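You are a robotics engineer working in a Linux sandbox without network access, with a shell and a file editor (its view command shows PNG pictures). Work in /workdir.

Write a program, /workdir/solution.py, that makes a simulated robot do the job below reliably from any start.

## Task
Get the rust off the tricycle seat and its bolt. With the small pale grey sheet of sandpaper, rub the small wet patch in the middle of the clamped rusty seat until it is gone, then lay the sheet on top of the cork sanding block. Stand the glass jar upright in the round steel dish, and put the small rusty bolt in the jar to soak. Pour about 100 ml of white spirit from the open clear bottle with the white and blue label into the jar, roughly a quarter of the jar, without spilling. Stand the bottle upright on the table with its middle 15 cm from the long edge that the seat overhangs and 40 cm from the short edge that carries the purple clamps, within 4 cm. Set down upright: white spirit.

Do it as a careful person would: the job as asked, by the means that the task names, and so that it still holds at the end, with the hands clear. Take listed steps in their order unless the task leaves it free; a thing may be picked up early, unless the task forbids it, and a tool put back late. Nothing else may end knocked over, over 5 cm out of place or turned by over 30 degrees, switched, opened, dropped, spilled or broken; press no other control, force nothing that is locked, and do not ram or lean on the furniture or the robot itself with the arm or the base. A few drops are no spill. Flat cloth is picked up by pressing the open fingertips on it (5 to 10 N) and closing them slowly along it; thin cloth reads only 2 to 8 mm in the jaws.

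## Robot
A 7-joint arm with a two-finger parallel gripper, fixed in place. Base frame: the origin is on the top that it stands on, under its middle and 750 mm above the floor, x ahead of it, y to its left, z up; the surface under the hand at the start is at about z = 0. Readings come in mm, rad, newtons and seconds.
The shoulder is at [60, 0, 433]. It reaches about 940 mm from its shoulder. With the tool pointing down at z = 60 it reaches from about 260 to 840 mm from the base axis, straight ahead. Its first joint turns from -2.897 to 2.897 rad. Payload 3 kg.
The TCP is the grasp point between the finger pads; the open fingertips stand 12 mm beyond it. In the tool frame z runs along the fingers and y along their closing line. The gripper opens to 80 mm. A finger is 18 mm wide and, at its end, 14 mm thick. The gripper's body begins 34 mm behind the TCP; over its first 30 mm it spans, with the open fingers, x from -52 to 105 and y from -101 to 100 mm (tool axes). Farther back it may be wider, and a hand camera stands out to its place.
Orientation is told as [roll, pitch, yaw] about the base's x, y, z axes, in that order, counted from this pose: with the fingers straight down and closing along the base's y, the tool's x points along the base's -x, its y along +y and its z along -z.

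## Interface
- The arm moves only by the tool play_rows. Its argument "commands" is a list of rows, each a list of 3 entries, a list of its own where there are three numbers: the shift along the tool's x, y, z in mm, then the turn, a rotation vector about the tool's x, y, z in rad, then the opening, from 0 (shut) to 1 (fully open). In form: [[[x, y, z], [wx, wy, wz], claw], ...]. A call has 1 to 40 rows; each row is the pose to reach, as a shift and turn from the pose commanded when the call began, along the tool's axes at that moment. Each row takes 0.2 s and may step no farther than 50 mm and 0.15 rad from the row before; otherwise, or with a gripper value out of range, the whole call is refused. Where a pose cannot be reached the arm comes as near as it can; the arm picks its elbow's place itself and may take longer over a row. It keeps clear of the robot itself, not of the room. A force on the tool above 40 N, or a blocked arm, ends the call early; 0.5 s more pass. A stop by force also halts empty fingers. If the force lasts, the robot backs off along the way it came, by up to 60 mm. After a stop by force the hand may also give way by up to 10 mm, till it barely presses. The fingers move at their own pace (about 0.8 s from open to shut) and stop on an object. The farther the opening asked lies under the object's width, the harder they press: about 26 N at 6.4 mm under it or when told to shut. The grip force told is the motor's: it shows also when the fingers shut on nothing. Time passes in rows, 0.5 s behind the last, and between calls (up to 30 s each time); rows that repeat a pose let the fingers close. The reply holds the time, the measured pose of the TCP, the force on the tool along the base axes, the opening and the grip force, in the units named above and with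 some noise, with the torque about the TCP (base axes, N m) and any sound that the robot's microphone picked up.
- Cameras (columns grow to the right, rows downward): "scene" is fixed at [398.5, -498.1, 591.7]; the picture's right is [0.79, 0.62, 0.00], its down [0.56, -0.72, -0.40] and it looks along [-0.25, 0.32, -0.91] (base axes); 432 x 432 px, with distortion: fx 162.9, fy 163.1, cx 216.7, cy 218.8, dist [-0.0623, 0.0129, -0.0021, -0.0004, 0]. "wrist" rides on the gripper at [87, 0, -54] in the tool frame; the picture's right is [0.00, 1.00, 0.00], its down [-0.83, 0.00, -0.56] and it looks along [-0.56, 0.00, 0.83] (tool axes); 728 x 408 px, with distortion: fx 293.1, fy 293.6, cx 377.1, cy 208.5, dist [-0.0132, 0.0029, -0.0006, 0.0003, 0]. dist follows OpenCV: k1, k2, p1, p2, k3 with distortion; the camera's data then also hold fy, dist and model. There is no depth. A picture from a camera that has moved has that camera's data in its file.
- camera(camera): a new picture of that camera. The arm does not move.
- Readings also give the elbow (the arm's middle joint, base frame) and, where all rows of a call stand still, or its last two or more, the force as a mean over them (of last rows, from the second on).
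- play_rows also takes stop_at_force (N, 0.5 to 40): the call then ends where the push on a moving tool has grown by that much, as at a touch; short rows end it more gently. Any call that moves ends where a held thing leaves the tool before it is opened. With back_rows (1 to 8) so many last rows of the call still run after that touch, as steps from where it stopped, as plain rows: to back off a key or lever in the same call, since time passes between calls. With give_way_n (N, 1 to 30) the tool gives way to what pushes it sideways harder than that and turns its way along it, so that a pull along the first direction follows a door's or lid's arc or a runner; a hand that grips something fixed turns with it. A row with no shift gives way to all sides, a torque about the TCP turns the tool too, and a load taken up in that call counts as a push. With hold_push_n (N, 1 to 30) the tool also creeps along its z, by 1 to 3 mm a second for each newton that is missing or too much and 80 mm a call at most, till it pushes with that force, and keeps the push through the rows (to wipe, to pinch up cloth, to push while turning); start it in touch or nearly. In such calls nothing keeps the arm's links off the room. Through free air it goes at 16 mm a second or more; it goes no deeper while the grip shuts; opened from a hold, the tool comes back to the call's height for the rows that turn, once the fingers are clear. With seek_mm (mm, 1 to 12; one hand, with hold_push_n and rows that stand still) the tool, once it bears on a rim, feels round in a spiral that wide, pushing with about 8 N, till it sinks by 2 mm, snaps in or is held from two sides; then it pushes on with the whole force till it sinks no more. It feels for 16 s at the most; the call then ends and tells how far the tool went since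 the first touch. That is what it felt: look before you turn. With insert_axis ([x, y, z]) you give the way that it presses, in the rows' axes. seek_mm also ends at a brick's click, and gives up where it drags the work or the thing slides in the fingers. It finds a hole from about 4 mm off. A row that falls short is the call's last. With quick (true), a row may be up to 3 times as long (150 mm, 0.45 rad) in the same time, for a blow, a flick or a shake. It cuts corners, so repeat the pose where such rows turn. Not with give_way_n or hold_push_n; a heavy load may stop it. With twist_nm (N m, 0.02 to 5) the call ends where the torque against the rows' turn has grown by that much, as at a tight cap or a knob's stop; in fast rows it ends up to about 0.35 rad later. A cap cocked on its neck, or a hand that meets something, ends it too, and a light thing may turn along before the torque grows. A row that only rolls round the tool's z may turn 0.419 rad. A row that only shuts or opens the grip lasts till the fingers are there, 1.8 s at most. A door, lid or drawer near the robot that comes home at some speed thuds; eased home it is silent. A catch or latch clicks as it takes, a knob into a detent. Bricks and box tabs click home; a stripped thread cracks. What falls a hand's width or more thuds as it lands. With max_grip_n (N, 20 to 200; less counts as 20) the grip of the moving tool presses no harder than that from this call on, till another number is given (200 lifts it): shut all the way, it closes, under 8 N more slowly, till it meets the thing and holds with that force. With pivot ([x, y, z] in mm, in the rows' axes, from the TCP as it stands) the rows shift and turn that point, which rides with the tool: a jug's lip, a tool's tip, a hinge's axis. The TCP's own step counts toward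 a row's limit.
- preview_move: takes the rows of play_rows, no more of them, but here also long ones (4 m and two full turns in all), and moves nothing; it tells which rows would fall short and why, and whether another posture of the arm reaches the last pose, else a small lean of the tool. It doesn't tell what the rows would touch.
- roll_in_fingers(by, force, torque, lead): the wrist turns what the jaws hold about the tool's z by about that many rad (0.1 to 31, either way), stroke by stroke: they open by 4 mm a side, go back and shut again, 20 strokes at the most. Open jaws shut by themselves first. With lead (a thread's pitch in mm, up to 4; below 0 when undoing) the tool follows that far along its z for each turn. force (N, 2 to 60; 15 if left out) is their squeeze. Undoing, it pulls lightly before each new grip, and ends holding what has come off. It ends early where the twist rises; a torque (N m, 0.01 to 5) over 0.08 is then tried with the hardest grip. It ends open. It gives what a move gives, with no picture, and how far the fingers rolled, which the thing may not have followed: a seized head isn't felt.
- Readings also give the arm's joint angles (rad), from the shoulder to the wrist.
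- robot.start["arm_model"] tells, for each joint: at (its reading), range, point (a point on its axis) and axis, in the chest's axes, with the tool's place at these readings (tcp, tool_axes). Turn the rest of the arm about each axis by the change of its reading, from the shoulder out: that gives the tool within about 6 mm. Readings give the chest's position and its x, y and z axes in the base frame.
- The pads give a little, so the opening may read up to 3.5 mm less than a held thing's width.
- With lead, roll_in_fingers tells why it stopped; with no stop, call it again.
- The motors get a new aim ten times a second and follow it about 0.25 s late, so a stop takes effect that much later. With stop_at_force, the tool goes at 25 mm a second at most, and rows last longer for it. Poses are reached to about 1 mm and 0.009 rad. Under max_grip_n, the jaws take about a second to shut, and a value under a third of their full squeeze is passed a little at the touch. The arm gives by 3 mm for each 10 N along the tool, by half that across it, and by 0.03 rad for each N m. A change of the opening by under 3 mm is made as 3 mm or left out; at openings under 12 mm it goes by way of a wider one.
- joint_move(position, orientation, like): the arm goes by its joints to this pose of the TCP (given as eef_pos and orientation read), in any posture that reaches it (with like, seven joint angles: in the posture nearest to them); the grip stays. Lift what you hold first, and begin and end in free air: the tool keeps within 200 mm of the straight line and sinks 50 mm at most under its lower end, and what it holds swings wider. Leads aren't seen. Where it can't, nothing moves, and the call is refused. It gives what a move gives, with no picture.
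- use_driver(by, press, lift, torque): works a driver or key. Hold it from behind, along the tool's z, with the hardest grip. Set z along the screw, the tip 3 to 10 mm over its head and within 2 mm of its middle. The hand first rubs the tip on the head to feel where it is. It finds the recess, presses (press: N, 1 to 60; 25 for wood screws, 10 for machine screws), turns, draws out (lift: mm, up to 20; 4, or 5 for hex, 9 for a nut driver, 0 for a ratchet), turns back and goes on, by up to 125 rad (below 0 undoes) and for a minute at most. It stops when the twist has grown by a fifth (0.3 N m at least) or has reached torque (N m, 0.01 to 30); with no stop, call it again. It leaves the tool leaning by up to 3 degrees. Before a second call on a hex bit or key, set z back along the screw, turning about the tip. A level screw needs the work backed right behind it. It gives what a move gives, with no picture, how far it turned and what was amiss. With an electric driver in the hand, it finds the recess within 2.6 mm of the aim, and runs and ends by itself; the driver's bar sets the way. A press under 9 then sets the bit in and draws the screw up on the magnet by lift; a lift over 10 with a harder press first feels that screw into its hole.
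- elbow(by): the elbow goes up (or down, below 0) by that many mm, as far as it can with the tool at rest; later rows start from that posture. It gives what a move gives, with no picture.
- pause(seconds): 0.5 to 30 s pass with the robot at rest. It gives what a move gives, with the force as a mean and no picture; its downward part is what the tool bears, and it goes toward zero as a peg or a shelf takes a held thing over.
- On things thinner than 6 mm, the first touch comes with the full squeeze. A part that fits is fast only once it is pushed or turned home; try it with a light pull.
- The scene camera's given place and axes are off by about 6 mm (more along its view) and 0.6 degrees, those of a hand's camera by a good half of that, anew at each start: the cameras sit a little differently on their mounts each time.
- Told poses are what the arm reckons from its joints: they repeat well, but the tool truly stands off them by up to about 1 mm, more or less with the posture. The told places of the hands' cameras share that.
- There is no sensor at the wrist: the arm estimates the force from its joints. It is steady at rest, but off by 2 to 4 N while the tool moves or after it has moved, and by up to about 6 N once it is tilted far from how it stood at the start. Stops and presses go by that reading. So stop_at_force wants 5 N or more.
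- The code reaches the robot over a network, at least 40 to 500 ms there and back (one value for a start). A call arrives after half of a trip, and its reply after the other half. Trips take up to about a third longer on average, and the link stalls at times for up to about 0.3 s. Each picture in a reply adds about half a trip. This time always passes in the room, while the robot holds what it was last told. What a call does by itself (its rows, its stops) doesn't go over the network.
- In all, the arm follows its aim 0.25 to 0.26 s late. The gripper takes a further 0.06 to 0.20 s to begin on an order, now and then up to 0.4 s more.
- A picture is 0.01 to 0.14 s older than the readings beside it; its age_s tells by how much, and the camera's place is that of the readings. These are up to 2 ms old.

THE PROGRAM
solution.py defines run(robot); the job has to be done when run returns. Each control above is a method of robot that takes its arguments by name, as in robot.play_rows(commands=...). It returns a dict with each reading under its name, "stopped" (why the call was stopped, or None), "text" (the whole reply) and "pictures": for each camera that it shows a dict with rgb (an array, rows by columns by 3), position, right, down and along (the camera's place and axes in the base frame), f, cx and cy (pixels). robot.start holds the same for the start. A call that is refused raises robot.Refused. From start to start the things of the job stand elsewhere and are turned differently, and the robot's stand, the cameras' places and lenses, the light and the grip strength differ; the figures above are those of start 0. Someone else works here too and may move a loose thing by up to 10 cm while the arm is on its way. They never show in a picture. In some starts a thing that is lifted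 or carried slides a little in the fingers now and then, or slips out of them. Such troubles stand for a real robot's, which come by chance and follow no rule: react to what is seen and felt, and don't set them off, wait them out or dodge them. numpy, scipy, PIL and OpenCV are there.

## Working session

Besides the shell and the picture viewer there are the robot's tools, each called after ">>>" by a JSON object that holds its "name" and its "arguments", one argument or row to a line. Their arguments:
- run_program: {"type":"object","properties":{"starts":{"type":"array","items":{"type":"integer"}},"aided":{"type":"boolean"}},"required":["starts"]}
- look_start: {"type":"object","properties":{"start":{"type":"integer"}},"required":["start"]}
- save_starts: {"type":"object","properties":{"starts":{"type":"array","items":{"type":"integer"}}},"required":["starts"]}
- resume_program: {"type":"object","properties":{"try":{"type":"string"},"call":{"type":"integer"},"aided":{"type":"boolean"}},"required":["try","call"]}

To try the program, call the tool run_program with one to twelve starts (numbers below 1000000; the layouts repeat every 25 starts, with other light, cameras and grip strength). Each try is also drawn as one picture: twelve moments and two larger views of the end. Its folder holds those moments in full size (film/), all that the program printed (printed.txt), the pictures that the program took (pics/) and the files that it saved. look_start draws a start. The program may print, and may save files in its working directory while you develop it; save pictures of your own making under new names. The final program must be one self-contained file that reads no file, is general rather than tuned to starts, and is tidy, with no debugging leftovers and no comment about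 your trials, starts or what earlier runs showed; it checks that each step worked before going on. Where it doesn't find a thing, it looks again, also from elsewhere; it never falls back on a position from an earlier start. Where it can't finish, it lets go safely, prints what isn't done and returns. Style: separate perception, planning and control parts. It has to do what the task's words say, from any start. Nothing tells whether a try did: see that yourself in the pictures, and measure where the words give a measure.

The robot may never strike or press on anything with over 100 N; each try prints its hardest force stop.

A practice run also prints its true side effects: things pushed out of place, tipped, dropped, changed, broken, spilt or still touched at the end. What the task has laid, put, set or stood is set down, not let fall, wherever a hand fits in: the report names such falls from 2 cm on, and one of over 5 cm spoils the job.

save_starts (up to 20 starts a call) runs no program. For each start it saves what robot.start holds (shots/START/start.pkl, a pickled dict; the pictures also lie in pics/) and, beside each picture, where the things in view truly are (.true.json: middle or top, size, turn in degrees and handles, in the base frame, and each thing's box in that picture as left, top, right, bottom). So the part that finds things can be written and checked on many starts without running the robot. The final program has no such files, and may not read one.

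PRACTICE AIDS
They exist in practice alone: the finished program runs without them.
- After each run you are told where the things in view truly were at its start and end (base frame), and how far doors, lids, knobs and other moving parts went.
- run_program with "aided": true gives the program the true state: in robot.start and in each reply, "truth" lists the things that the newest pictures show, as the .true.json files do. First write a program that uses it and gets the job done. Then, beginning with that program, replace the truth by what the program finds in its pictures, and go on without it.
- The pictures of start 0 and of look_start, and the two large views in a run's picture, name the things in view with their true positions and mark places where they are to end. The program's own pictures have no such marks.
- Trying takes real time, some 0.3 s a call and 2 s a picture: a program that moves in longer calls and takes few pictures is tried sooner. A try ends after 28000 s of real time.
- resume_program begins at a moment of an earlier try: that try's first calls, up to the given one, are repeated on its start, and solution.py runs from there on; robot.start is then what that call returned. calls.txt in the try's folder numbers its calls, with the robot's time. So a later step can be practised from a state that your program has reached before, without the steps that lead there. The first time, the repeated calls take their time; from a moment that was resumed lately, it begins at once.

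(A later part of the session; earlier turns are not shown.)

```bash
cd /workdir; ls; wc -l src/*
```

```text
__pycache__
build.py
cl.py
crop.py
dev.py
dev2.py
dev3.py
devrun.py
ed.py
geo.py
lg.py
lib.py
liq.py
liqv.py
lv.py
mock.py
mock_hooks.py
mont.py
nw.py
old
pch.py
pics
pv.py
ratio.py
runs
shots
solution.py
src
start0
strip.py
t1.py
t10.py
t2.py
t3.py
t4.py
t5.py
t6.py
t7.py
t8.py
t9.py
tab.py
tab2.py
v
   89 src/a_head.py
   46 src/b_things.py
  180 src/c_view.py
  170 src/d_find.py
  116 src/e_room.py
  116 src/f_bottle.py
  126 src/g_scene.py
   72 src/k_kin.py
  228 src/p_plan.py
  299 src/q_routes.py
  125 src/r_arm.py
   97 src/s_scout.py
  280 src/t_job.py
 1944 total
```

```bash
cd /workdir; cat src/p_plan.py src/k_kin.py
```

```text
def finger_spheres(opening):
    """The two fingers, as (x, y, z, radius) in tool axes."""
    return np.array([(0, side * (opening / 2 + y), z, radius) for side in (-1, 1)
                     for y, z, radius in ((7, 3, 10), (11, -13, 11), (20, -26, 11))], float)


@dataclass
class Stage:
    """Alternative routes for one piece of work, with what is carried and what is in the way."""
    routes: np.ndarray
    solids: list
    costs: np.ndarray = 0.0
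    load: np.ndarray = field(default_factory=lambda: finger_spheres(FULL_OPENING))
    heights: tuple = (0.0, 200.0, 350.0)
    margin: float = 25.0
    may_jump: bool = True
    touched: list = field(default_factory=list)
    release: int = -1
    load_after: np.ndarray = None

    @property
    def on_the_way(self):
        """Things that a route may touch are kept clear of on the way to it."""
        return replace(self, solids=self.solids + self.touched)


@dataclass
class Plan:
    """A chosen route and the way to it: by the transit's waypoints, or by the joints to entry."""
    index: int
    route: np.ndarray
    posture: np.ndarray
    mark: float = 0.0
    transit: np.ndarray = None
    entry: np.ndarray = None
    before: "Plan" = None


def hand_spheres():
    """The gripper, its camera and the arm's last link, as (x, y, z, radius) in tool axes."""
    body = [(x * side, y, z, 0) for x, z in ((24, -34), (30, -70), (30, -105))
            for side in (-1, 1) for y in np.linspace(-101, 101, 9)]
    camera = [(x, y, z, 0) for x in (60, 110) for y in (-18, 18) for z in (-50, -85)]
    box = [(-52, y, z, 0) for y in (-20, 20) for z in (-50, -85)]
    link = [(0, 0, -130, 48), (0, 0, -170, 50), (0, -60, -132, 32), (0, 0, -225, 55)]
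    return np.array(body + camera + box + link, float)


def least_distance(points, centres, radii):
    """From each point to the nearest of some spheres, for many postures at once."""
    return (np.linalg.norm(points[:, :, None] - centres[:, None], axis=3) - radii).min(2)


class Planner:
    """Chooses routes and postures that keep the arm in reach, off its joint ends and off the room."""

    HAND = hand_spheres()
    # Spheres by their offsets along the fifth and sixth joint's axes, or the second's, and their radii.
    FOREARM = np.array([(0, 0, 58), (0, 75, 55), (-90, 70, 35), (-90, 0, 45), (-180, 30, 60), (-270, 0, 65), (-360, 0, 70)])
    SHOULDER = np.array([(offset, 90) for offset in (-75, -37, 0, 37, 75)])
    LEAST_CLEARANCE = 3.0
    JUMP_HEIGHT = 360.0
    HIGH_REACH = (320.0, 720.0)
    BEAM = 12
    GOOD_MARK = 1.1

    def __init__(self, kinematics):
        self.kin = kinematics
        self.dead_ends = []

    def clearance(self, q, stage):
        """The least distance of the arm, the hand and its load from the room and from the robot itself."""
        tcp, tool, points, axes = self.kin.forward(q)
        spheres = np.vstack([self.HAND, stage.load])
        hand = tcp[:, None] + spheres[:, :3] @ tool.transpose(0, 2, 1)
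        forearm = points[:, 4, None] + self.FOREARM[:, :2] @ axes[:, 4:6]
        centres, radii = np.concatenate([hand, forearm], 1), np.r_[spheres[:, 3], self.FOREARM[:, 2]]
        load = slice(len(self.HAND), len(spheres))
        distance = centres[..., 2].copy()
        distance[:, load] = least_distance(hand[:, load], forearm, self.FOREARM[:, 2])
        shoulder = points[:, 1, None] + self.SHOULDER[:, :1] * axes[:, 1, None]
        distance = np.minimum(distance, least_distance(centres, shoulder, self.SHOULDER[:, 1]))
        for solid in [*stage.solids, STAND_PLATE, STAND_MAST, ARM_TRUNK]:
            distance = np.minimum(distance, solid.distance(centres))
        return (distance - radii).min(1)

    def rate(self, q, stage):
        """A mark of up to 1 for each posture; at 0 or below it cannot be used."""
        room = (self.clearance(q, stage) - self.LEAST_CLEARANCE) / stage.margin
        off_dead_ends = [5 * np.abs(q - end)[:, 1:].max(1) - 0.5 for end in self.dead_ends]
        return np.min([room, self.kin.ease(q), *off_dead_ends], 0).clip(max=1)

    def trace(self, q, routes, stage, usable=True, leaving=False):
        """Follows the routes from postures q; returns the last postures and a mark for each route.

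        When leaving, the first stretch does not count as long as it gets no worse."""
        q, least, total, count = q.copy(), np.ones(len(q)) * usable, np.ones(len(q)), np.ones(len(q))
        leaving, best = np.full(len(q), leaving), self.rate(q, stage)
        for leg in range(routes.shape[1] - 1):
            first, change = routes[:, leg], routes[:, leg + 1] - routes[:, leg]
            steps = np.ceil(np.maximum(np.linalg.norm(change[:, :3], axis=1) / 25,
                                       np.abs(change[:, 3:]).max(1) / 0.15))
            for step in range(1, int(steps.max()) + 1):
                live = np.flatnonzero((least > 0) & (steps >= step))
                if len(live):
                    here = first[live] + change[live] * step / steps[live, None]
                    q[live], miss = self.kin.solve(q[live], here[:, :3], axes_of(here), 3)
                    marks = np.where(miss < 3, self.rate(q[live], stage), -np.inf)
                    best[live] = np.maximum(best[live], marks)
                    leaving[live] &= marks > best[live] - 0.05
                    least[live] = np.minimum(least[live], np.where(leaving[live], 1, marks))
                    total[live] += marks
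                    count[live] += 1
        least = np.minimum(least, best)
        return q, np.where(least > 0, least + 0.5 * total / count, -1)

    def work_through(self, q, transits, routes, stage):
        """Traces the transits and then the routes, with the load left behind where it is released."""
        parts = [(transits, stage.on_the_way), (routes, stage)]
        if stage.load_after is not None:
            parts[1:] = [(routes[:, :stage.release + 1], stage),
                         (routes[:, stage.release:], replace(stage, load=stage.load_after))]
        marks = np.full(len(q), np.inf)
        for waypoints, part in parts:
            q, new_marks = self.trace(q, waypoints, part, marks > 0, waypoints is transits)
            marks = np.minimum(marks, new_marks)
        return q, marks

    def swing(self, first, last, height, long_way):
        """Waypoints from pose to pose: up to a height, round the shoulder, and down."""
        hub = self.kin.shoulder[:2]
        ends = np.array([first, last])
        angles = bearing(ends[:, :2] - hub)
        twist = wrap(ends[1, 3] - ends[0, 3] - angles[1] + angles[0])
        ends[1, 3] = ends[0, 3] + angles[1] - angles[0] + twist - long_way * np.copysign(2 * np.pi, twist)
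        way = np.linspace(ends[0], ends[1], 6)
        radii = np.linspace(*np.linalg.norm(ends[:, :2] - hub, axis=1), 6)
        if height > ends[:, 2].min():
            radii = np.clip(radii, *self.HIGH_REACH)
        way[:, :2] = hub + radii[:, None] * heading(np.linspace(*angles, 6))[:, :2]
        way[:, 2] = np.maximum(way[:, 2], height)
        return np.vstack([ends[0], way, ends[1]])

    def by_rows(self, plans, stage):
        """All ways to go on from the end of one of the plans through a route of the stage."""
        options = []
        for plan, index, long_way in itertools.product(plans, range(len(stage.routes)), (0, 1)):
            first, last = plan.route[-1], stage.routes[index][0]
            for height in {max(height, min(first[2], last[2])) for height in stage.heights}:
                transit = self.swing(first, last, height, long_way)
                if abs(transit[-1, 3] - transit[0, 3]) < 1.7 * np.pi:
                    route = stage.routes[index] + (transit[-1] - last)
                    options.append(Plan(index, route, plan.posture, plan.mark, transit, before=plan))
        q, marks = self.work_through(*map(np.array, zip(*[(plan.posture, plan.transit, plan.route)
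                                                          for plan in options])), stage)
        for plan, posture, mark in zip(options, q, marks):
            change = np.abs(np.diff(plan.transit, axis=0))
            plan.posture = posture
            plan.mark += mark - change[:, :3].sum() / 8000 - change[:, 3:].sum() / 60
        return [plan for plan, mark in zip(options, marks) if mark > 0]

    def aloft(self, poses):
        """The poses, moved to where the arm is free to change its posture."""
        poses = poses.copy()
        outward = poses[..., :2] - self.kin.shoulder[:2]
        radius = np.linalg.norm(outward, axis=-1, keepdims=True)
        poses[..., :2] += outward * (np.clip(radius, *self.HIGH_REACH) / radius - 1)
        poses[..., 2] = np.maximum(poses[..., 2], self.JUMP_HEIGHT)
        return poses

    def by_joints(self, start, stage):
        """All ways to rise, change posture high above the bench, and go down through a route."""
        here = start.route[-1]
        top = self.aloft(here)
        upright = np.r_[top[:4], 0.0, top[5]]
        rises = np.array([[here, via, end] for end in (top, upright) for via in (
            np.r_[here[:2], top[2:]], here, np.r_[top[:2], here[2:]], np.r_[end[:2], here[2] + 40, end[3:]])])
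        q, marks = self.trace(np.tile(start.posture, (len(rises), 1)), rises, stage.on_the_way, leaving=True)
        best = np.argmax(marks - 0.02 * np.arange(len(rises)))
        rise, risen = rises[best], q[best]
        if marks[best] <= 0:
            return []
        routes = np.concatenate([stage.routes[:, :1], stage.routes], 1)
        routes[:, 0] = self.aloft(routes[:, 0])
        indices, entries = self.kin.postures(routes[:, 0])
        if not len(indices):
            return []
        q, marks = self.work_through(entries, routes[indices, :2], stage.routes[indices], stage)
        for share in np.linspace(0.1, 0.9, 9):
            marks[self.clearance(risen + share * (entries - risen), stage.on_the_way) < 20] = -1
        effort = 0.25 + np.abs(entries - risen).sum(1) / 60
        return [Plan(index, routes[index], q[k], start.mark + marks[k] - effort[k], rise, entries[k], start)
                for k, index in enumerate(indices) if marks[k] > 0]

    def search(self, start, stages):
        """How many of the stages can be done one after another, and the best plan for the last of them."""
        beam = [start]
        for depth, stage in enumerate(stages):
            plans = self.by_rows(beam, stage)
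            if stage.may_jump:
                plans += [plan for before in beam[:2] for plan in self.by_joints(before, stage)]
            if not plans:
                return depth, beam[0]
            costs = np.broadcast_to(stage.costs, len(stage.routes))
            for plan in plans:
                plan.mark -= costs[plan.index]
            beam = []
            for plan in sorted(plans, key=lambda plan: -plan.mark):
                if len(beam) < self.BEAM and all(np.abs(plan.posture - kept.posture).max() > 0.25 for kept in beam):
                    beam.append(plan)
        return len(stages), beam[0]

    def choose(self, here, q, ways):
        """Of several ways, each a list of stages, the index of the best and the plan for its first stage."""
        start = Plan(-1, here[None], q)
        results = []
        for stages in ways:
            to_beat = self.GOOD_MARK * len(stages) - np.min(stages[0].costs)
            if any(depth == len(stages) and plan.mark > to_beat for depth, plan in results):
                break
            results.append(self.search(start, stages))
        way = max(range(len(results)), key=lambda k: (results[k][0], results[k][1].mark))
        depth, plan = results[way]
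        if depth == 0:
            raise NoWay("there is no clear way for the arm")
        while plan.before is not start:
            plan = plan.before
        return way, plan
class Kinematics:
    """Forward and inverse kinematics of the arm, for many postures at once."""

    STRAIGHT_ELBOW = 0.47

    def __init__(self, start):
        model = start["arm_model"]
        chest = np.array(start["chest axes"], float)
        origin = np.array(start["chest position"], float)
        self.home = np.array(model["at"], float)
        self.low, self.high = np.array(model["range"], float).T
        self.points = origin + np.array(model["point"]) @ chest
        self.axes = unit(np.array(model["axis"]) @ chest)
        self.tcp = origin + np.array(model["tcp"]) @ chest
        self.tool = Rotation.from_matrix((np.array(model["tool_axes"]) @ chest).T).as_matrix()
        self.shoulder = self.points[0]
        self.cross = np.array([np.cross(np.eye(3), a) for a in self.axes])

    def forward(self, q):
        """Returns TCP, tool axes, and each joint's point and axis."""
        q = np.atleast_2d(q) - self.home
        count = len(q)
        rot, shift = np.tile(np.eye(3), (count, 1, 1)), np.zeros((count, 3))
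        points, axes = np.empty((count, 7, 3)), np.empty((count, 7, 3))
        for j, cross in enumerate(self.cross):
            points[:, j] = rot @ self.points[j] + shift
            axes[:, j] = rot @ self.axes[j]
            angle = q[:, j, None, None]
            rot = rot @ (np.eye(3) + np.sin(angle) * cross + (1 - np.cos(angle)) * (cross @ cross))
            shift = points[:, j] - rot @ self.points[j]
        return rot @ self.tcp + shift, rot @ self.tool, points, axes

    def solve(self, q, place, axes, rounds=25, margin=0.0):
        """Damped least squares from postures q to the poses; returns postures and misses in mm."""
        q = np.array(np.atleast_2d(q), float)
        lever = 300.0
        for step in range(rounds + 1):
            tcp, tool, points, joint_axes = self.forward(q)
            error = np.hstack([(place - tcp) / lever, rotvec(axes @ tool.transpose(0, 2, 1))])
            miss = lever * np.linalg.norm(error, axis=1)
            if step == rounds or miss.max() < 0.05:
                return q, miss
            jac = np.concatenate([np.cross(joint_axes, tcp[:, None] - points) / lever, joint_axes], 2)
            for _ in range(2):
                gram = jac.transpose(0, 2, 1) @ jac + 1e-3 * np.eye(6)
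                change = (jac @ np.linalg.solve(gram, error[..., None]))[..., 0]
                blocked = (((q <= self.low + margin) & (change < 0))
                           | ((q >= self.high - margin) & (change > 0)))
                if not blocked.any():
                    break
                jac = jac * ~blocked[..., None]
            change /= np.maximum(1, np.abs(change).max(1, keepdims=True) / 0.5)
            q = np.clip(q + change, self.low + margin, self.high - margin)

    def ease(self, q):
        """1 or more where no joint is near its end and elbow and wrist are bent; 0 where that is lost."""
        slack = np.minimum(q - self.low, self.high - q).min(-1)
        return np.min([slack / 0.3, 0.1 + (q[:, 3] - self.STRAIGHT_ELBOW) / 0.5, 0.1 + q[:, 5] / 0.45], 0)

    def postures(self, poses):
        """Several postures for each pose; returns the poses' indices and the postures."""
        seeds = np.array([(swing, 0.3, -swing, 1.9, twist, 1.2, roll) for swing in (-0.6, 0.0, 0.6)
                          for twist in (-1.6, 0.0, 1.6) for roll in (-2.3, 0.6)])
        indices = np.repeat(np.arange(len(poses)), len(seeds))
        q = np.tile(seeds, (len(poses), 1))
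        q[:, 0] += bearing(poses[indices, :3] - self.shoulder)
        q, miss = self.solve(q, poses[indices, :3], axes_of(poses[indices]), 30, 0.25)
        kept = []
        for k in np.flatnonzero(miss < 1):
            if all(indices[j] != indices[k] or np.abs(q[j] - q[k]).max() > 0.3 for j in kept[-len(seeds):]):
                kept.append(k)
        return indices[kept], q[kept]
```

```bash
cd /workdir; cat src/q_routes.py src/r_arm.py
```

```text
CAMERA_PLACE, CAMERA_PITCH = np.array([87.0, 0.0, -54.0]), 34.2 * DEG


def outward(place):
    return float(bearing(place[:2] - ARM_TRUNK.place))


def within_reach(place, nearest=350.0, farthest=680.0):
    radius = np.clip(apart(place, ARM_TRUNK.place), nearest, farthest)
    return at_height(ARM_TRUNK.place, place[2]) + heading(outward(place)) * radius


def aimed(tool_pose, target, up, aside):
    """The pose, shifted level till the target shows by these angles off the middle of the picture."""
    axes = axes_of(tool_pose)
    eye = tool_pose[:3] + axes @ CAMERA_PLACE
    ray = axes @ [np.sin(up - CAMERA_PITCH), np.tan(aside), np.cos(up - CAMERA_PITCH)]
    return shifted(tool_pose, target - eye - ray * (target[2] - eye[2]) / ray[2])


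def panorama(place):
    """Ways to turn the upright hand about itself, high over a place."""
    place = within_reach(at_height(place, 420))
    arcs = [np.array([pose(place, outward(place) + turn * DEG) for turn in range(first, last + 1, 40)])
            for first, last in ((-100, 180), (-80, 160), (-40, 120))]
    return [[Stage(np.array([arc, arc[::-1]]), [], np.full(2, 0.5 * k), heights=(0,))] for k, arc in enumerate(arcs)]


def stereo_look(target, yaw, heights, solids):
    """Ways to two poses side by side that look at a target from above, about along a yaw."""
    routes, costs = [], []
    for (rank, height), turn in itertools.product(enumerate(heights), np.array([0, -30, 30]) * DEG):
        place = within_reach(at_height(target - heading(yaw + turn) * height / 2, height))
        middle = pose(place, bearing(target - place))
        step = axes_of(middle)[:, 1] * height * 0.075
        routes.append([shifted(middle, -step), shifted(middle, step)])
        costs.append(0.3 * rank + abs(turn))
    return [[Stage(np.array(routes), solids, np.array(costs), heights=(0, 400))]]


def near_look(target, distance, elevations, solids, load, used=()):
    """Ways to a pose with the target in the middle of the picture, best from a new side with nothing in between."""
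    ways = []
    for rank, elevation in enumerate(np.array(elevations) * DEG):
        routes, costs = [], []
        for yaw in around(12):
            sight = distance * (UP * np.sin(elevation) - heading(yaw) * np.cos(elevation))
            angles = pose(np.zeros(3), yaw, np.pi / 2 - elevation - CAMERA_PITCH)
            routes.append([shifted(angles, target + sight - axes_of(angles) @ CAMERA_PLACE)])
            line = target + np.linspace(0.15, 1, 12)[:, None] * sight
            gap = min(solid.distance(line).min() for solid in [*solids, STAND_PLATE] if solid.distance(target) > 1)
            costs.append(0.3 * rank + np.clip(1 - gap / 35, 0, 1.5) + sum(abs(wrap(yaw - old)) < 1 for old in used))
        ways.append([Stage(np.array(routes), solids, np.array(costs), load)])
    return ways


class Hold:
    """A way to hold a thing. Its routes go by a pose with a good view and a near one to that of the grasp."""

    NAME, OPENING, RELEASE_OPENING, WIDTHS = None, FULL_OPENING, FULL_OPENING, (0.0, 0.0)
    RISE, LIFT, LOWERING = 25.0, 50.0, 30.0
    CARRY = dict(margin=15)
    PACE = {}
    UPRIGHT = False

    def __init__(self, lean=0.0):
        self.lean = lean

    @property
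    def cost(self):
        return abs(self.lean)

    @property
    def spheres(self):
        return finger_spheres(self.WIDTHS[1])

    @property
    def bulk(self):
        """Points round what is held, in tool axes."""
        directions = np.vstack([np.eye(3), -np.eye(3)])
        return (self.spheres[:, None, :3] + (self.spheres[:, None, 3:] + 5) * directions).reshape(-1, 3)

    def at(self, foot, yaw):
        """The tool's pose while the thing rests on the point foot."""
        raise NotImplementedError

    def with_point_on(self, point, spot, yaw):
        angles = pose(np.zeros(3), yaw, self.lean)
        return shifted(angles, spot - axes_of(angles) @ point)

    def yaws(self, thing):
        return around(24)

    def way_in(self, grasp):
        near = raised(grasp, self.RISE)
        return [shifted(near, -75 * axes_of(grasp)[:, 2]), near]

    def way_down(self, down):
        return self.way_in(raised(down, self.LOWERING - self.RISE))

    def take(self, thing, solids):
        grasps = [self.at(thing.place, yaw) for yaw in self.yaws(thing)]
        routes = [[*self.way_in(grasp), grasp, raised(grasp, self.LIFT)] for grasp in grasps]
        return Stage(np.array(routes), solids, self.cost, finger_spheres(self.OPENING), margin=15, touched=[thing])

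    def put(self, foot, solids, yaws=around(24), costs=0.0, touched=()):
        downs = [self.at(foot, yaw) for yaw in yaws]
        routes = [[*self.way_down(down), down, *self.way_in(down)[::-1]] for down in downs]
        return Stage(np.array(routes), solids, costs, self.spheres, touched=list(touched), release=2,
                     load_after=finger_spheres(self.RELEASE_OPENING), **self.CARRY)


class SheetHold(Hold):
    """The sheet pinched into a fold; the fingers lean about their closing line, askew to the sheet's length."""

    NAME, WIDTHS = "sheet", (1.0, 9.0)
    LIFT, LOWERING, STROKE = 60.0, 35.0, 54.0

    def __init__(self, lean=0.0, skew=0.0):
        super().__init__(lean)
        self.skew = skew
        self.OPENING = self.RELEASE_OPENING = 50.0 if abs(skew) < 20 * DEG else 36.0

    @classmethod
    def all(cls):
        holds = [cls(lean * DEG, skew * DEG) for lean in (0, 20, -20, -35, -50) for skew in (0, -25, 25, -45, 45)]
        return sorted(holds, key=lambda hold: hold.cost)

    @property
    def cost(self):
        return abs(self.lean) + 1.5 * abs(self.skew)

    def at(self, foot, yaw):
        return self.with_point_on(np.array([FINGER_HALF_WIDTH * np.sign(self.lean), 0, TIP]), foot, yaw)

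    def yaws(self, thing):
        return thing.yaw + self.skew + np.array([-1, 1]) * np.pi / 2

    def wipe(self, patch, solids):
        """Down on the patch and from there along the fold to either side; at the end of the reach, across it."""
        away, routes = outward(patch), []
        for yaw in away + around(12):
            for short in (0, 10, 20):
                directions = away + np.array([110, -110]) * DEG if short else yaw + around(2)
                touch = self.at(patch - heading(away) * short, yaw)
                ends = [shifted(touch, stroke) for stroke in heading(directions) * self.STROKE]
                routes.append([raised(touch, 60), touch, *ends, raised(ends[1], 60)])
        return Stage(np.array(routes), solids, np.tile([0, 1.0, 2.0], 12), self.spheres, margin=10)

    def lay(self, block, solids):
        turns = np.array([0, -20, 20, -40, 40]) * DEG
        return self.put(at_height(block.place, block.top), solids, (self.yaws(block) + turns[:, None]).ravel(),
                        2 * np.repeat(np.abs(turns), 2), [block])


class JarHold(Hold):
    """The jar held by the wall of its neck, to one side of the fingers."""

    NAME, OPENING, RELEASE_OPENING, WIDTHS = "jar", 36.0, 30.0, (2.0, 12.0)
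    RISE, LIFT, LOWERING = 30.0, 25.0, DISH_HEIGHT + 8
    CARRY = dict(heights=(0, 220, 360), margin=8, may_jump=False)
    PACE = dict(step=25, turn=0.1)
    UPRIGHT = True
    GRIP_RADIUS, GRIP_HEIGHT = 36.5, 96.0

    def __init__(self, lean, side):
        super().__init__(lean)
        self.side = side

    @classmethod
    def all(cls):
        return [cls(lean * DEG, side) for lean in (0, -25, 25, -40) for side in (1, -1)]

    @property
    def spheres(self):
        tool = self.at(np.zeros(3), 0.0)
        ring = cylinder(JAR_RADIUS, (0, 35, 70, JAR_HEIGHT))
        return np.c_[(ring - tool[:3]) @ axes_of(tool), np.zeros(len(ring))]

    def at(self, foot, yaw):
        wall = foot + heading(yaw + self.side * np.pi / 2) * self.GRIP_RADIUS
        return pose(wall + UP * self.GRIP_HEIGHT, yaw, self.lean)

    def way_down(self, down):
        rim = down[:3] - self.at(UP * (DISH_FLOOR - DISH_HEIGHT), down[3])[:3]
        return [aimed(raised(down, self.LOWERING), rim, 12 * DEG, self.side * 20 * DEG), raised(down, self.LOWERING)]

    def stand(self, dish, bolt, solids):
        """Into the dish, off its middle only to leave the hand room by the robot's own stand and by the bolt."""
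        def merit(spot):
            return (min(STAND_PLATE.distance(spot), JAR_RADIUS + 20) + 0.3 * min(apart(spot, ARM_TRUNK.place), 260)
                    + 0.4 * min(apart(spot, bolt.place), 150) - 0.2 * apart(spot, dish.place))
        spots = [dish.place + heading(angle) * radius for radius in (0, 6, 12, 16) for angle in around(12)]
        return self.put(at_height(max(spots, key=merit), DISH_FLOOR), solids + [dish])


class BoltHold(Hold):
    """The standing bolt held by the top of its shank."""

    NAME, OPENING, RELEASE_OPENING, WIDTHS = "bolt", 30.0, 14.0, (2.0, 12.0)

    @classmethod
    def all(cls):
        return [cls(lean * DEG) for lean in (0, -15, 15, -28, 28, -35, 35, -45, -55)]

    def at(self, foot, yaw):
        return self.with_point_on(np.array([4.0 * np.sign(self.lean), 0, TIP - 6]), foot + UP * BOLT_HEIGHT, yaw)

    def drop(self, jar, solids):
        """As deep into the jar as the gripper's body allows."""
        palm = 34 * np.cos(self.lean) - 24 * np.sin(abs(self.lean))
        foot = at_height(jar.place, jar.top - min(palm - 4, 25) - self.at(np.zeros(3), 0.0)[2])
        routes = [[*self.way_in(raised(down, 45)), down, raised(down, 45), raised(down, 120)]
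                  for down in (self.at(foot, yaw) for yaw in around(12))]
        return Stage(np.array(routes), solids, 2 * self.cost, self.spheres, margin=15, touched=[jar])


class BottleHold(Hold):
    """The bottle in a level grip round its body, with the camera on top."""

    NAME, WIDTHS = "bottle", (55.0, 78.0)
    LIFT, LOWERING = 15.0, 30.0
    CARRY = dict(heights=(135, 230, 360), margin=15, may_jump=False)
    PACE = dict(step=20, turn=0.06)
    UPRIGHT = True
    APPROACH, OVER_MOUTH = 70.0, BOTTLE_HEIGHT + 42

    def __init__(self, height=100.0):
        super().__init__()
        self.height = height
        self.bottle = BottlePose(np.array([LABEL_TOP - height, 0, 6.0]), np.array([1.0, 0, 0]))

    @classmethod
    def all(cls):
        return [cls(100.0), cls(120.0)]

    @property
    def cost(self):
        return (self.height - 100) / 40

    @property
    def spheres(self):
        heights = np.arange(30.0, BOTTLE_HEIGHT, 20.0)
        body = np.c_[self.bottle.at(heights[:, None]), bottle_radius(heights)]
        foot = self.bottle.wall(np.zeros(12), np.full(12, BOTTLE_RADIUS), around(12), UP)
        return np.vstack([body, np.c_[foot, np.zeros(12)], super().spheres])

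    def at(self, foot, yaw):
        angles = pose(np.zeros(3), yaw, np.pi / 2 + np.arcsin(self.bottle.axis[2]), np.pi)
        return shifted(angles, foot - axes_of(angles) @ self.bottle.at(0))

    def way_in(self, grasp):
        near = shifted(grasp, -heading(grasp[3]) * self.APPROACH)
        return [raised(near, self.OVER_MOUTH - near[2]), near]

    def way_down(self, down):
        return [raised(down, self.LOWERING + 5), raised(down, self.LOWERING)]

    def pour(self, jar, solids):
        paths = [PourPath(self, jar, yaw, side, solids) for yaw in around(36) for side in (1, -1)]
        tipping = np.array([path.at(PourPath.TILTS[::3]) for path in paths])
        costs = [(path.heights[-3] - jar.top - 20) / 50 for path in paths]
        routes = np.concatenate([tipping, tipping[:, -2::-1]], 1)
        return Stage(routes, solids + [jar], costs, self.spheres, (0, 230, 360), 10, False)


class PourPath:
    """Poses that tip the bottle to one side with its lip over the jar, as low as there is room for."""

    TILTS = np.arange(0, 106, 5) * DEG
    LIP_SHORT_OF_MIDDLE = 7.0
    GAP = 13.0

    def __init__(self, hold, jar, yaw, side, solids):
        self.yaw, self.side = yaw, side
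        self.lip = hold.bottle.at(BOTTLE_HEIGHT) + [0, side * BOTTLE_NECK, 0]
        self.aim = at_height(jar.place, 0) - heading(yaw - side * np.pi / 2) * self.LIP_SHORT_OF_MIDDLE
        spheres = np.vstack([Planner.HAND, hold.spheres])
        radii = spheres[:, 3]
        self.heights = np.zeros(len(self.TILTS))
        poses = self.at(self.TILTS)
        centres = poses[:, None, :3] + spheres[:, :3] @ axes_of(poses).transpose(0, 2, 1)
        needed = radii - centres[..., 2]
        for solid in [solid for solid in solids if solid.top <= jar.top] + [jar, STAND_PLATE]:
            beside = np.maximum(solid.distance(centres * [1, 1, 0]) - self.GAP, 0)
            over = solid.top + np.sqrt(np.maximum(radii ** 2 - beside ** 2, 0)) - centres[..., 2]
            needed = np.where(beside <= radii, np.maximum(needed, over), needed)
        lowest = np.maximum.accumulate(needed.max(1)[::-1])[::-1] + self.GAP
        self.heights = np.maximum(lowest, np.interp(self.TILTS, [10 * DEG, 40 * DEG], [lowest[0], 0]))

    def at(self, tilts):
        tilts = np.atleast_1d(tilts)
        poses = np.array([pose(self.aim + UP * np.interp(tilt, self.TILTS, self.heights),
                               self.yaw, np.pi / 2, np.pi + self.side * tilt) for tilt in tilts])
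        poses[:, :3] -= axes_of(poses) @ self.lip
        return poses

    def between(self, first, last):
        return self.at(np.linspace(first, last, int(abs(last - first) / (5 * DEG)) + 2))
class Arm:
    """Drives the robot through poses and keeps its newest readings."""

    FIRM_GRIP = 12.0

    def __init__(self, robot):
        self.robot = robot
        self.reading = robot.start
        self.angles = np.array([robot.start["orientation"][2], 0.0, 0.0])
        self.opening = FULL_OPENING

    @property
    def place(self):
        return np.array(self.reading["eef_pos"], float)

    @property
    def axes(self):
        return Rotation.from_euler("xyz", self.reading["orientation"]).as_matrix() @ TOOL_DOWN

    @property
    def pose(self):
        return np.r_[self.place, self.angles]

    @property
    def joints(self):
        return np.array(self.reading["joint angles"], float)

    @property
    def width(self):
        return self.reading["gripper_width"]

    def rows(self, poses, openings=None, **options):
        """One row for each pose. Returns why the call was stopped, or None."""
        poses = np.atleast_2d(poses)
        openings = np.broadcast_to(self.opening if openings is None else openings, len(poses))
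        place, axes = self.place, self.axes
        commands = [[(axes.T @ (row[:3] - place)).tolist(), rotvec(axes.T @ turned).tolist(),
                     float(opening / FULL_OPENING)]
                    for row, turned, opening in zip(poses, axes_of(poses), openings)]
        self.reading = self.robot.play_rows(commands=commands, **options)
        self.opening = openings[-1]
        passed = np.vstack([np.r_[place, self.angles], poses])[::-1]
        self.angles = passed[np.linalg.norm(rotvec(self.axes.T @ axes_of(passed)), axis=1).argmin(), 3:]
        return self.reading["stopped"]

    def follow(self, waypoints, step=40.0, turn=0.12, **options):
        """Goes through the waypoints by at most step mm and turn rad a row, starting and ending softly."""
        path = np.vstack([self.pose, waypoints])
        change = np.diff(path, axis=0)
        time = np.r_[0, np.cumsum(np.maximum(np.linalg.norm(change[:, :3], axis=1) / step,
                                             np.abs(change[:, 3:]).sum(1) / turn) + 1e-6)]
        count = int(np.ceil(time[-1])) + 1
        paces = np.r_[0.5, np.ones(count - 2), 0.5]
        moments = np.cumsum(paces) / paces.sum() * time[-1]
        poses = np.array([np.interp(moments, time, column) for column in path.T]).T
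        for part in np.array_split(poses, (count + 39) // 40):
            stopped = self.rows(part, **options)
            if stopped:
                return stopped
            if np.linalg.norm(self.place - part[-1, :3]) > 12 and "hold_push_n" not in options:
                raise FellShort("the arm fell short")
        return None

    def move(self, *waypoints, **pace):
        stopped = self.follow(np.vstack(waypoints), **pace)
        if stopped:
            raise Trouble(f"a move was stopped: {stopped}")

    def jump(self, tool_pose, posture):
        with warnings.catch_warnings(action="ignore"):
            orientation = Rotation.from_matrix(axes_of(tool_pose) @ TOOL_DOWN).as_euler("xyz")
        self.reading = self.robot.joint_move(position=tool_pose[:3].tolist(), orientation=orientation.tolist(),
                                             like=posture.tolist())
        self.angles = tool_pose[3:]

    def enter(self, plan, **pace):
        """Brings the tool to the first pose of the plan's route."""
        self.move(plan.transit, **pace)
        if plan.entry is not None:
            self.jump(plan.route[0], plan.entry)
            plan.route = plan.route[1:]
            self.move(plan.route[0], **pace)

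    def feel(self, tool_pose, step=3.0, force=6.0):
        """Goes gently toward a pose; returns how far from it something was met, or None."""
        for _ in range(2):
            if not self.follow(tool_pose, step, stop_at_force=force):
                return None
            short = float(np.linalg.norm(self.place - tool_pose[:3]))
            if short < 14:
                break
        return short

    def touch(self, down, early=25.0):
        """Comes down till what is held, or the fingers, rest on something about at a pose."""
        short = self.feel(raised(down, -8), force=5.0)
        if short is None or short > early + 8:
            raise Trouble("the hand did not come to rest where it should")

    def press(self, poses, force, openings=None):
        """Rows under a steady push straight down."""
        stopped = self.rows(poses, openings, hold_push_n=force, insert_axis=(self.axes.T @ -UP).tolist())
        if stopped:
            raise Trouble(f"pressing was stopped: {stopped}")

    def grip(self, opening):
        self.rows(self.pose, opening)

    def shut(self):
        """Shuts the fingers in one stroke, which gives their full squeeze."""
        for _ in range(2):
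            self.rows([self.pose] * 2, 0.0)
            if self.reading["grip_force"] > self.FIRM_GRIP:
                return
            self.grip(min(self.width + 10, FULL_OPENING))
        raise Trouble("the fingers do not squeeze")

    def raise_elbow(self):
        self.reading = self.robot.elbow(by=120.0)

    def pause(self, seconds):
        self.reading = self.robot.pause(seconds=seconds)

    def picture(self):
        return self.robot.camera(camera="wrist")["pictures"]["wrist"]
```

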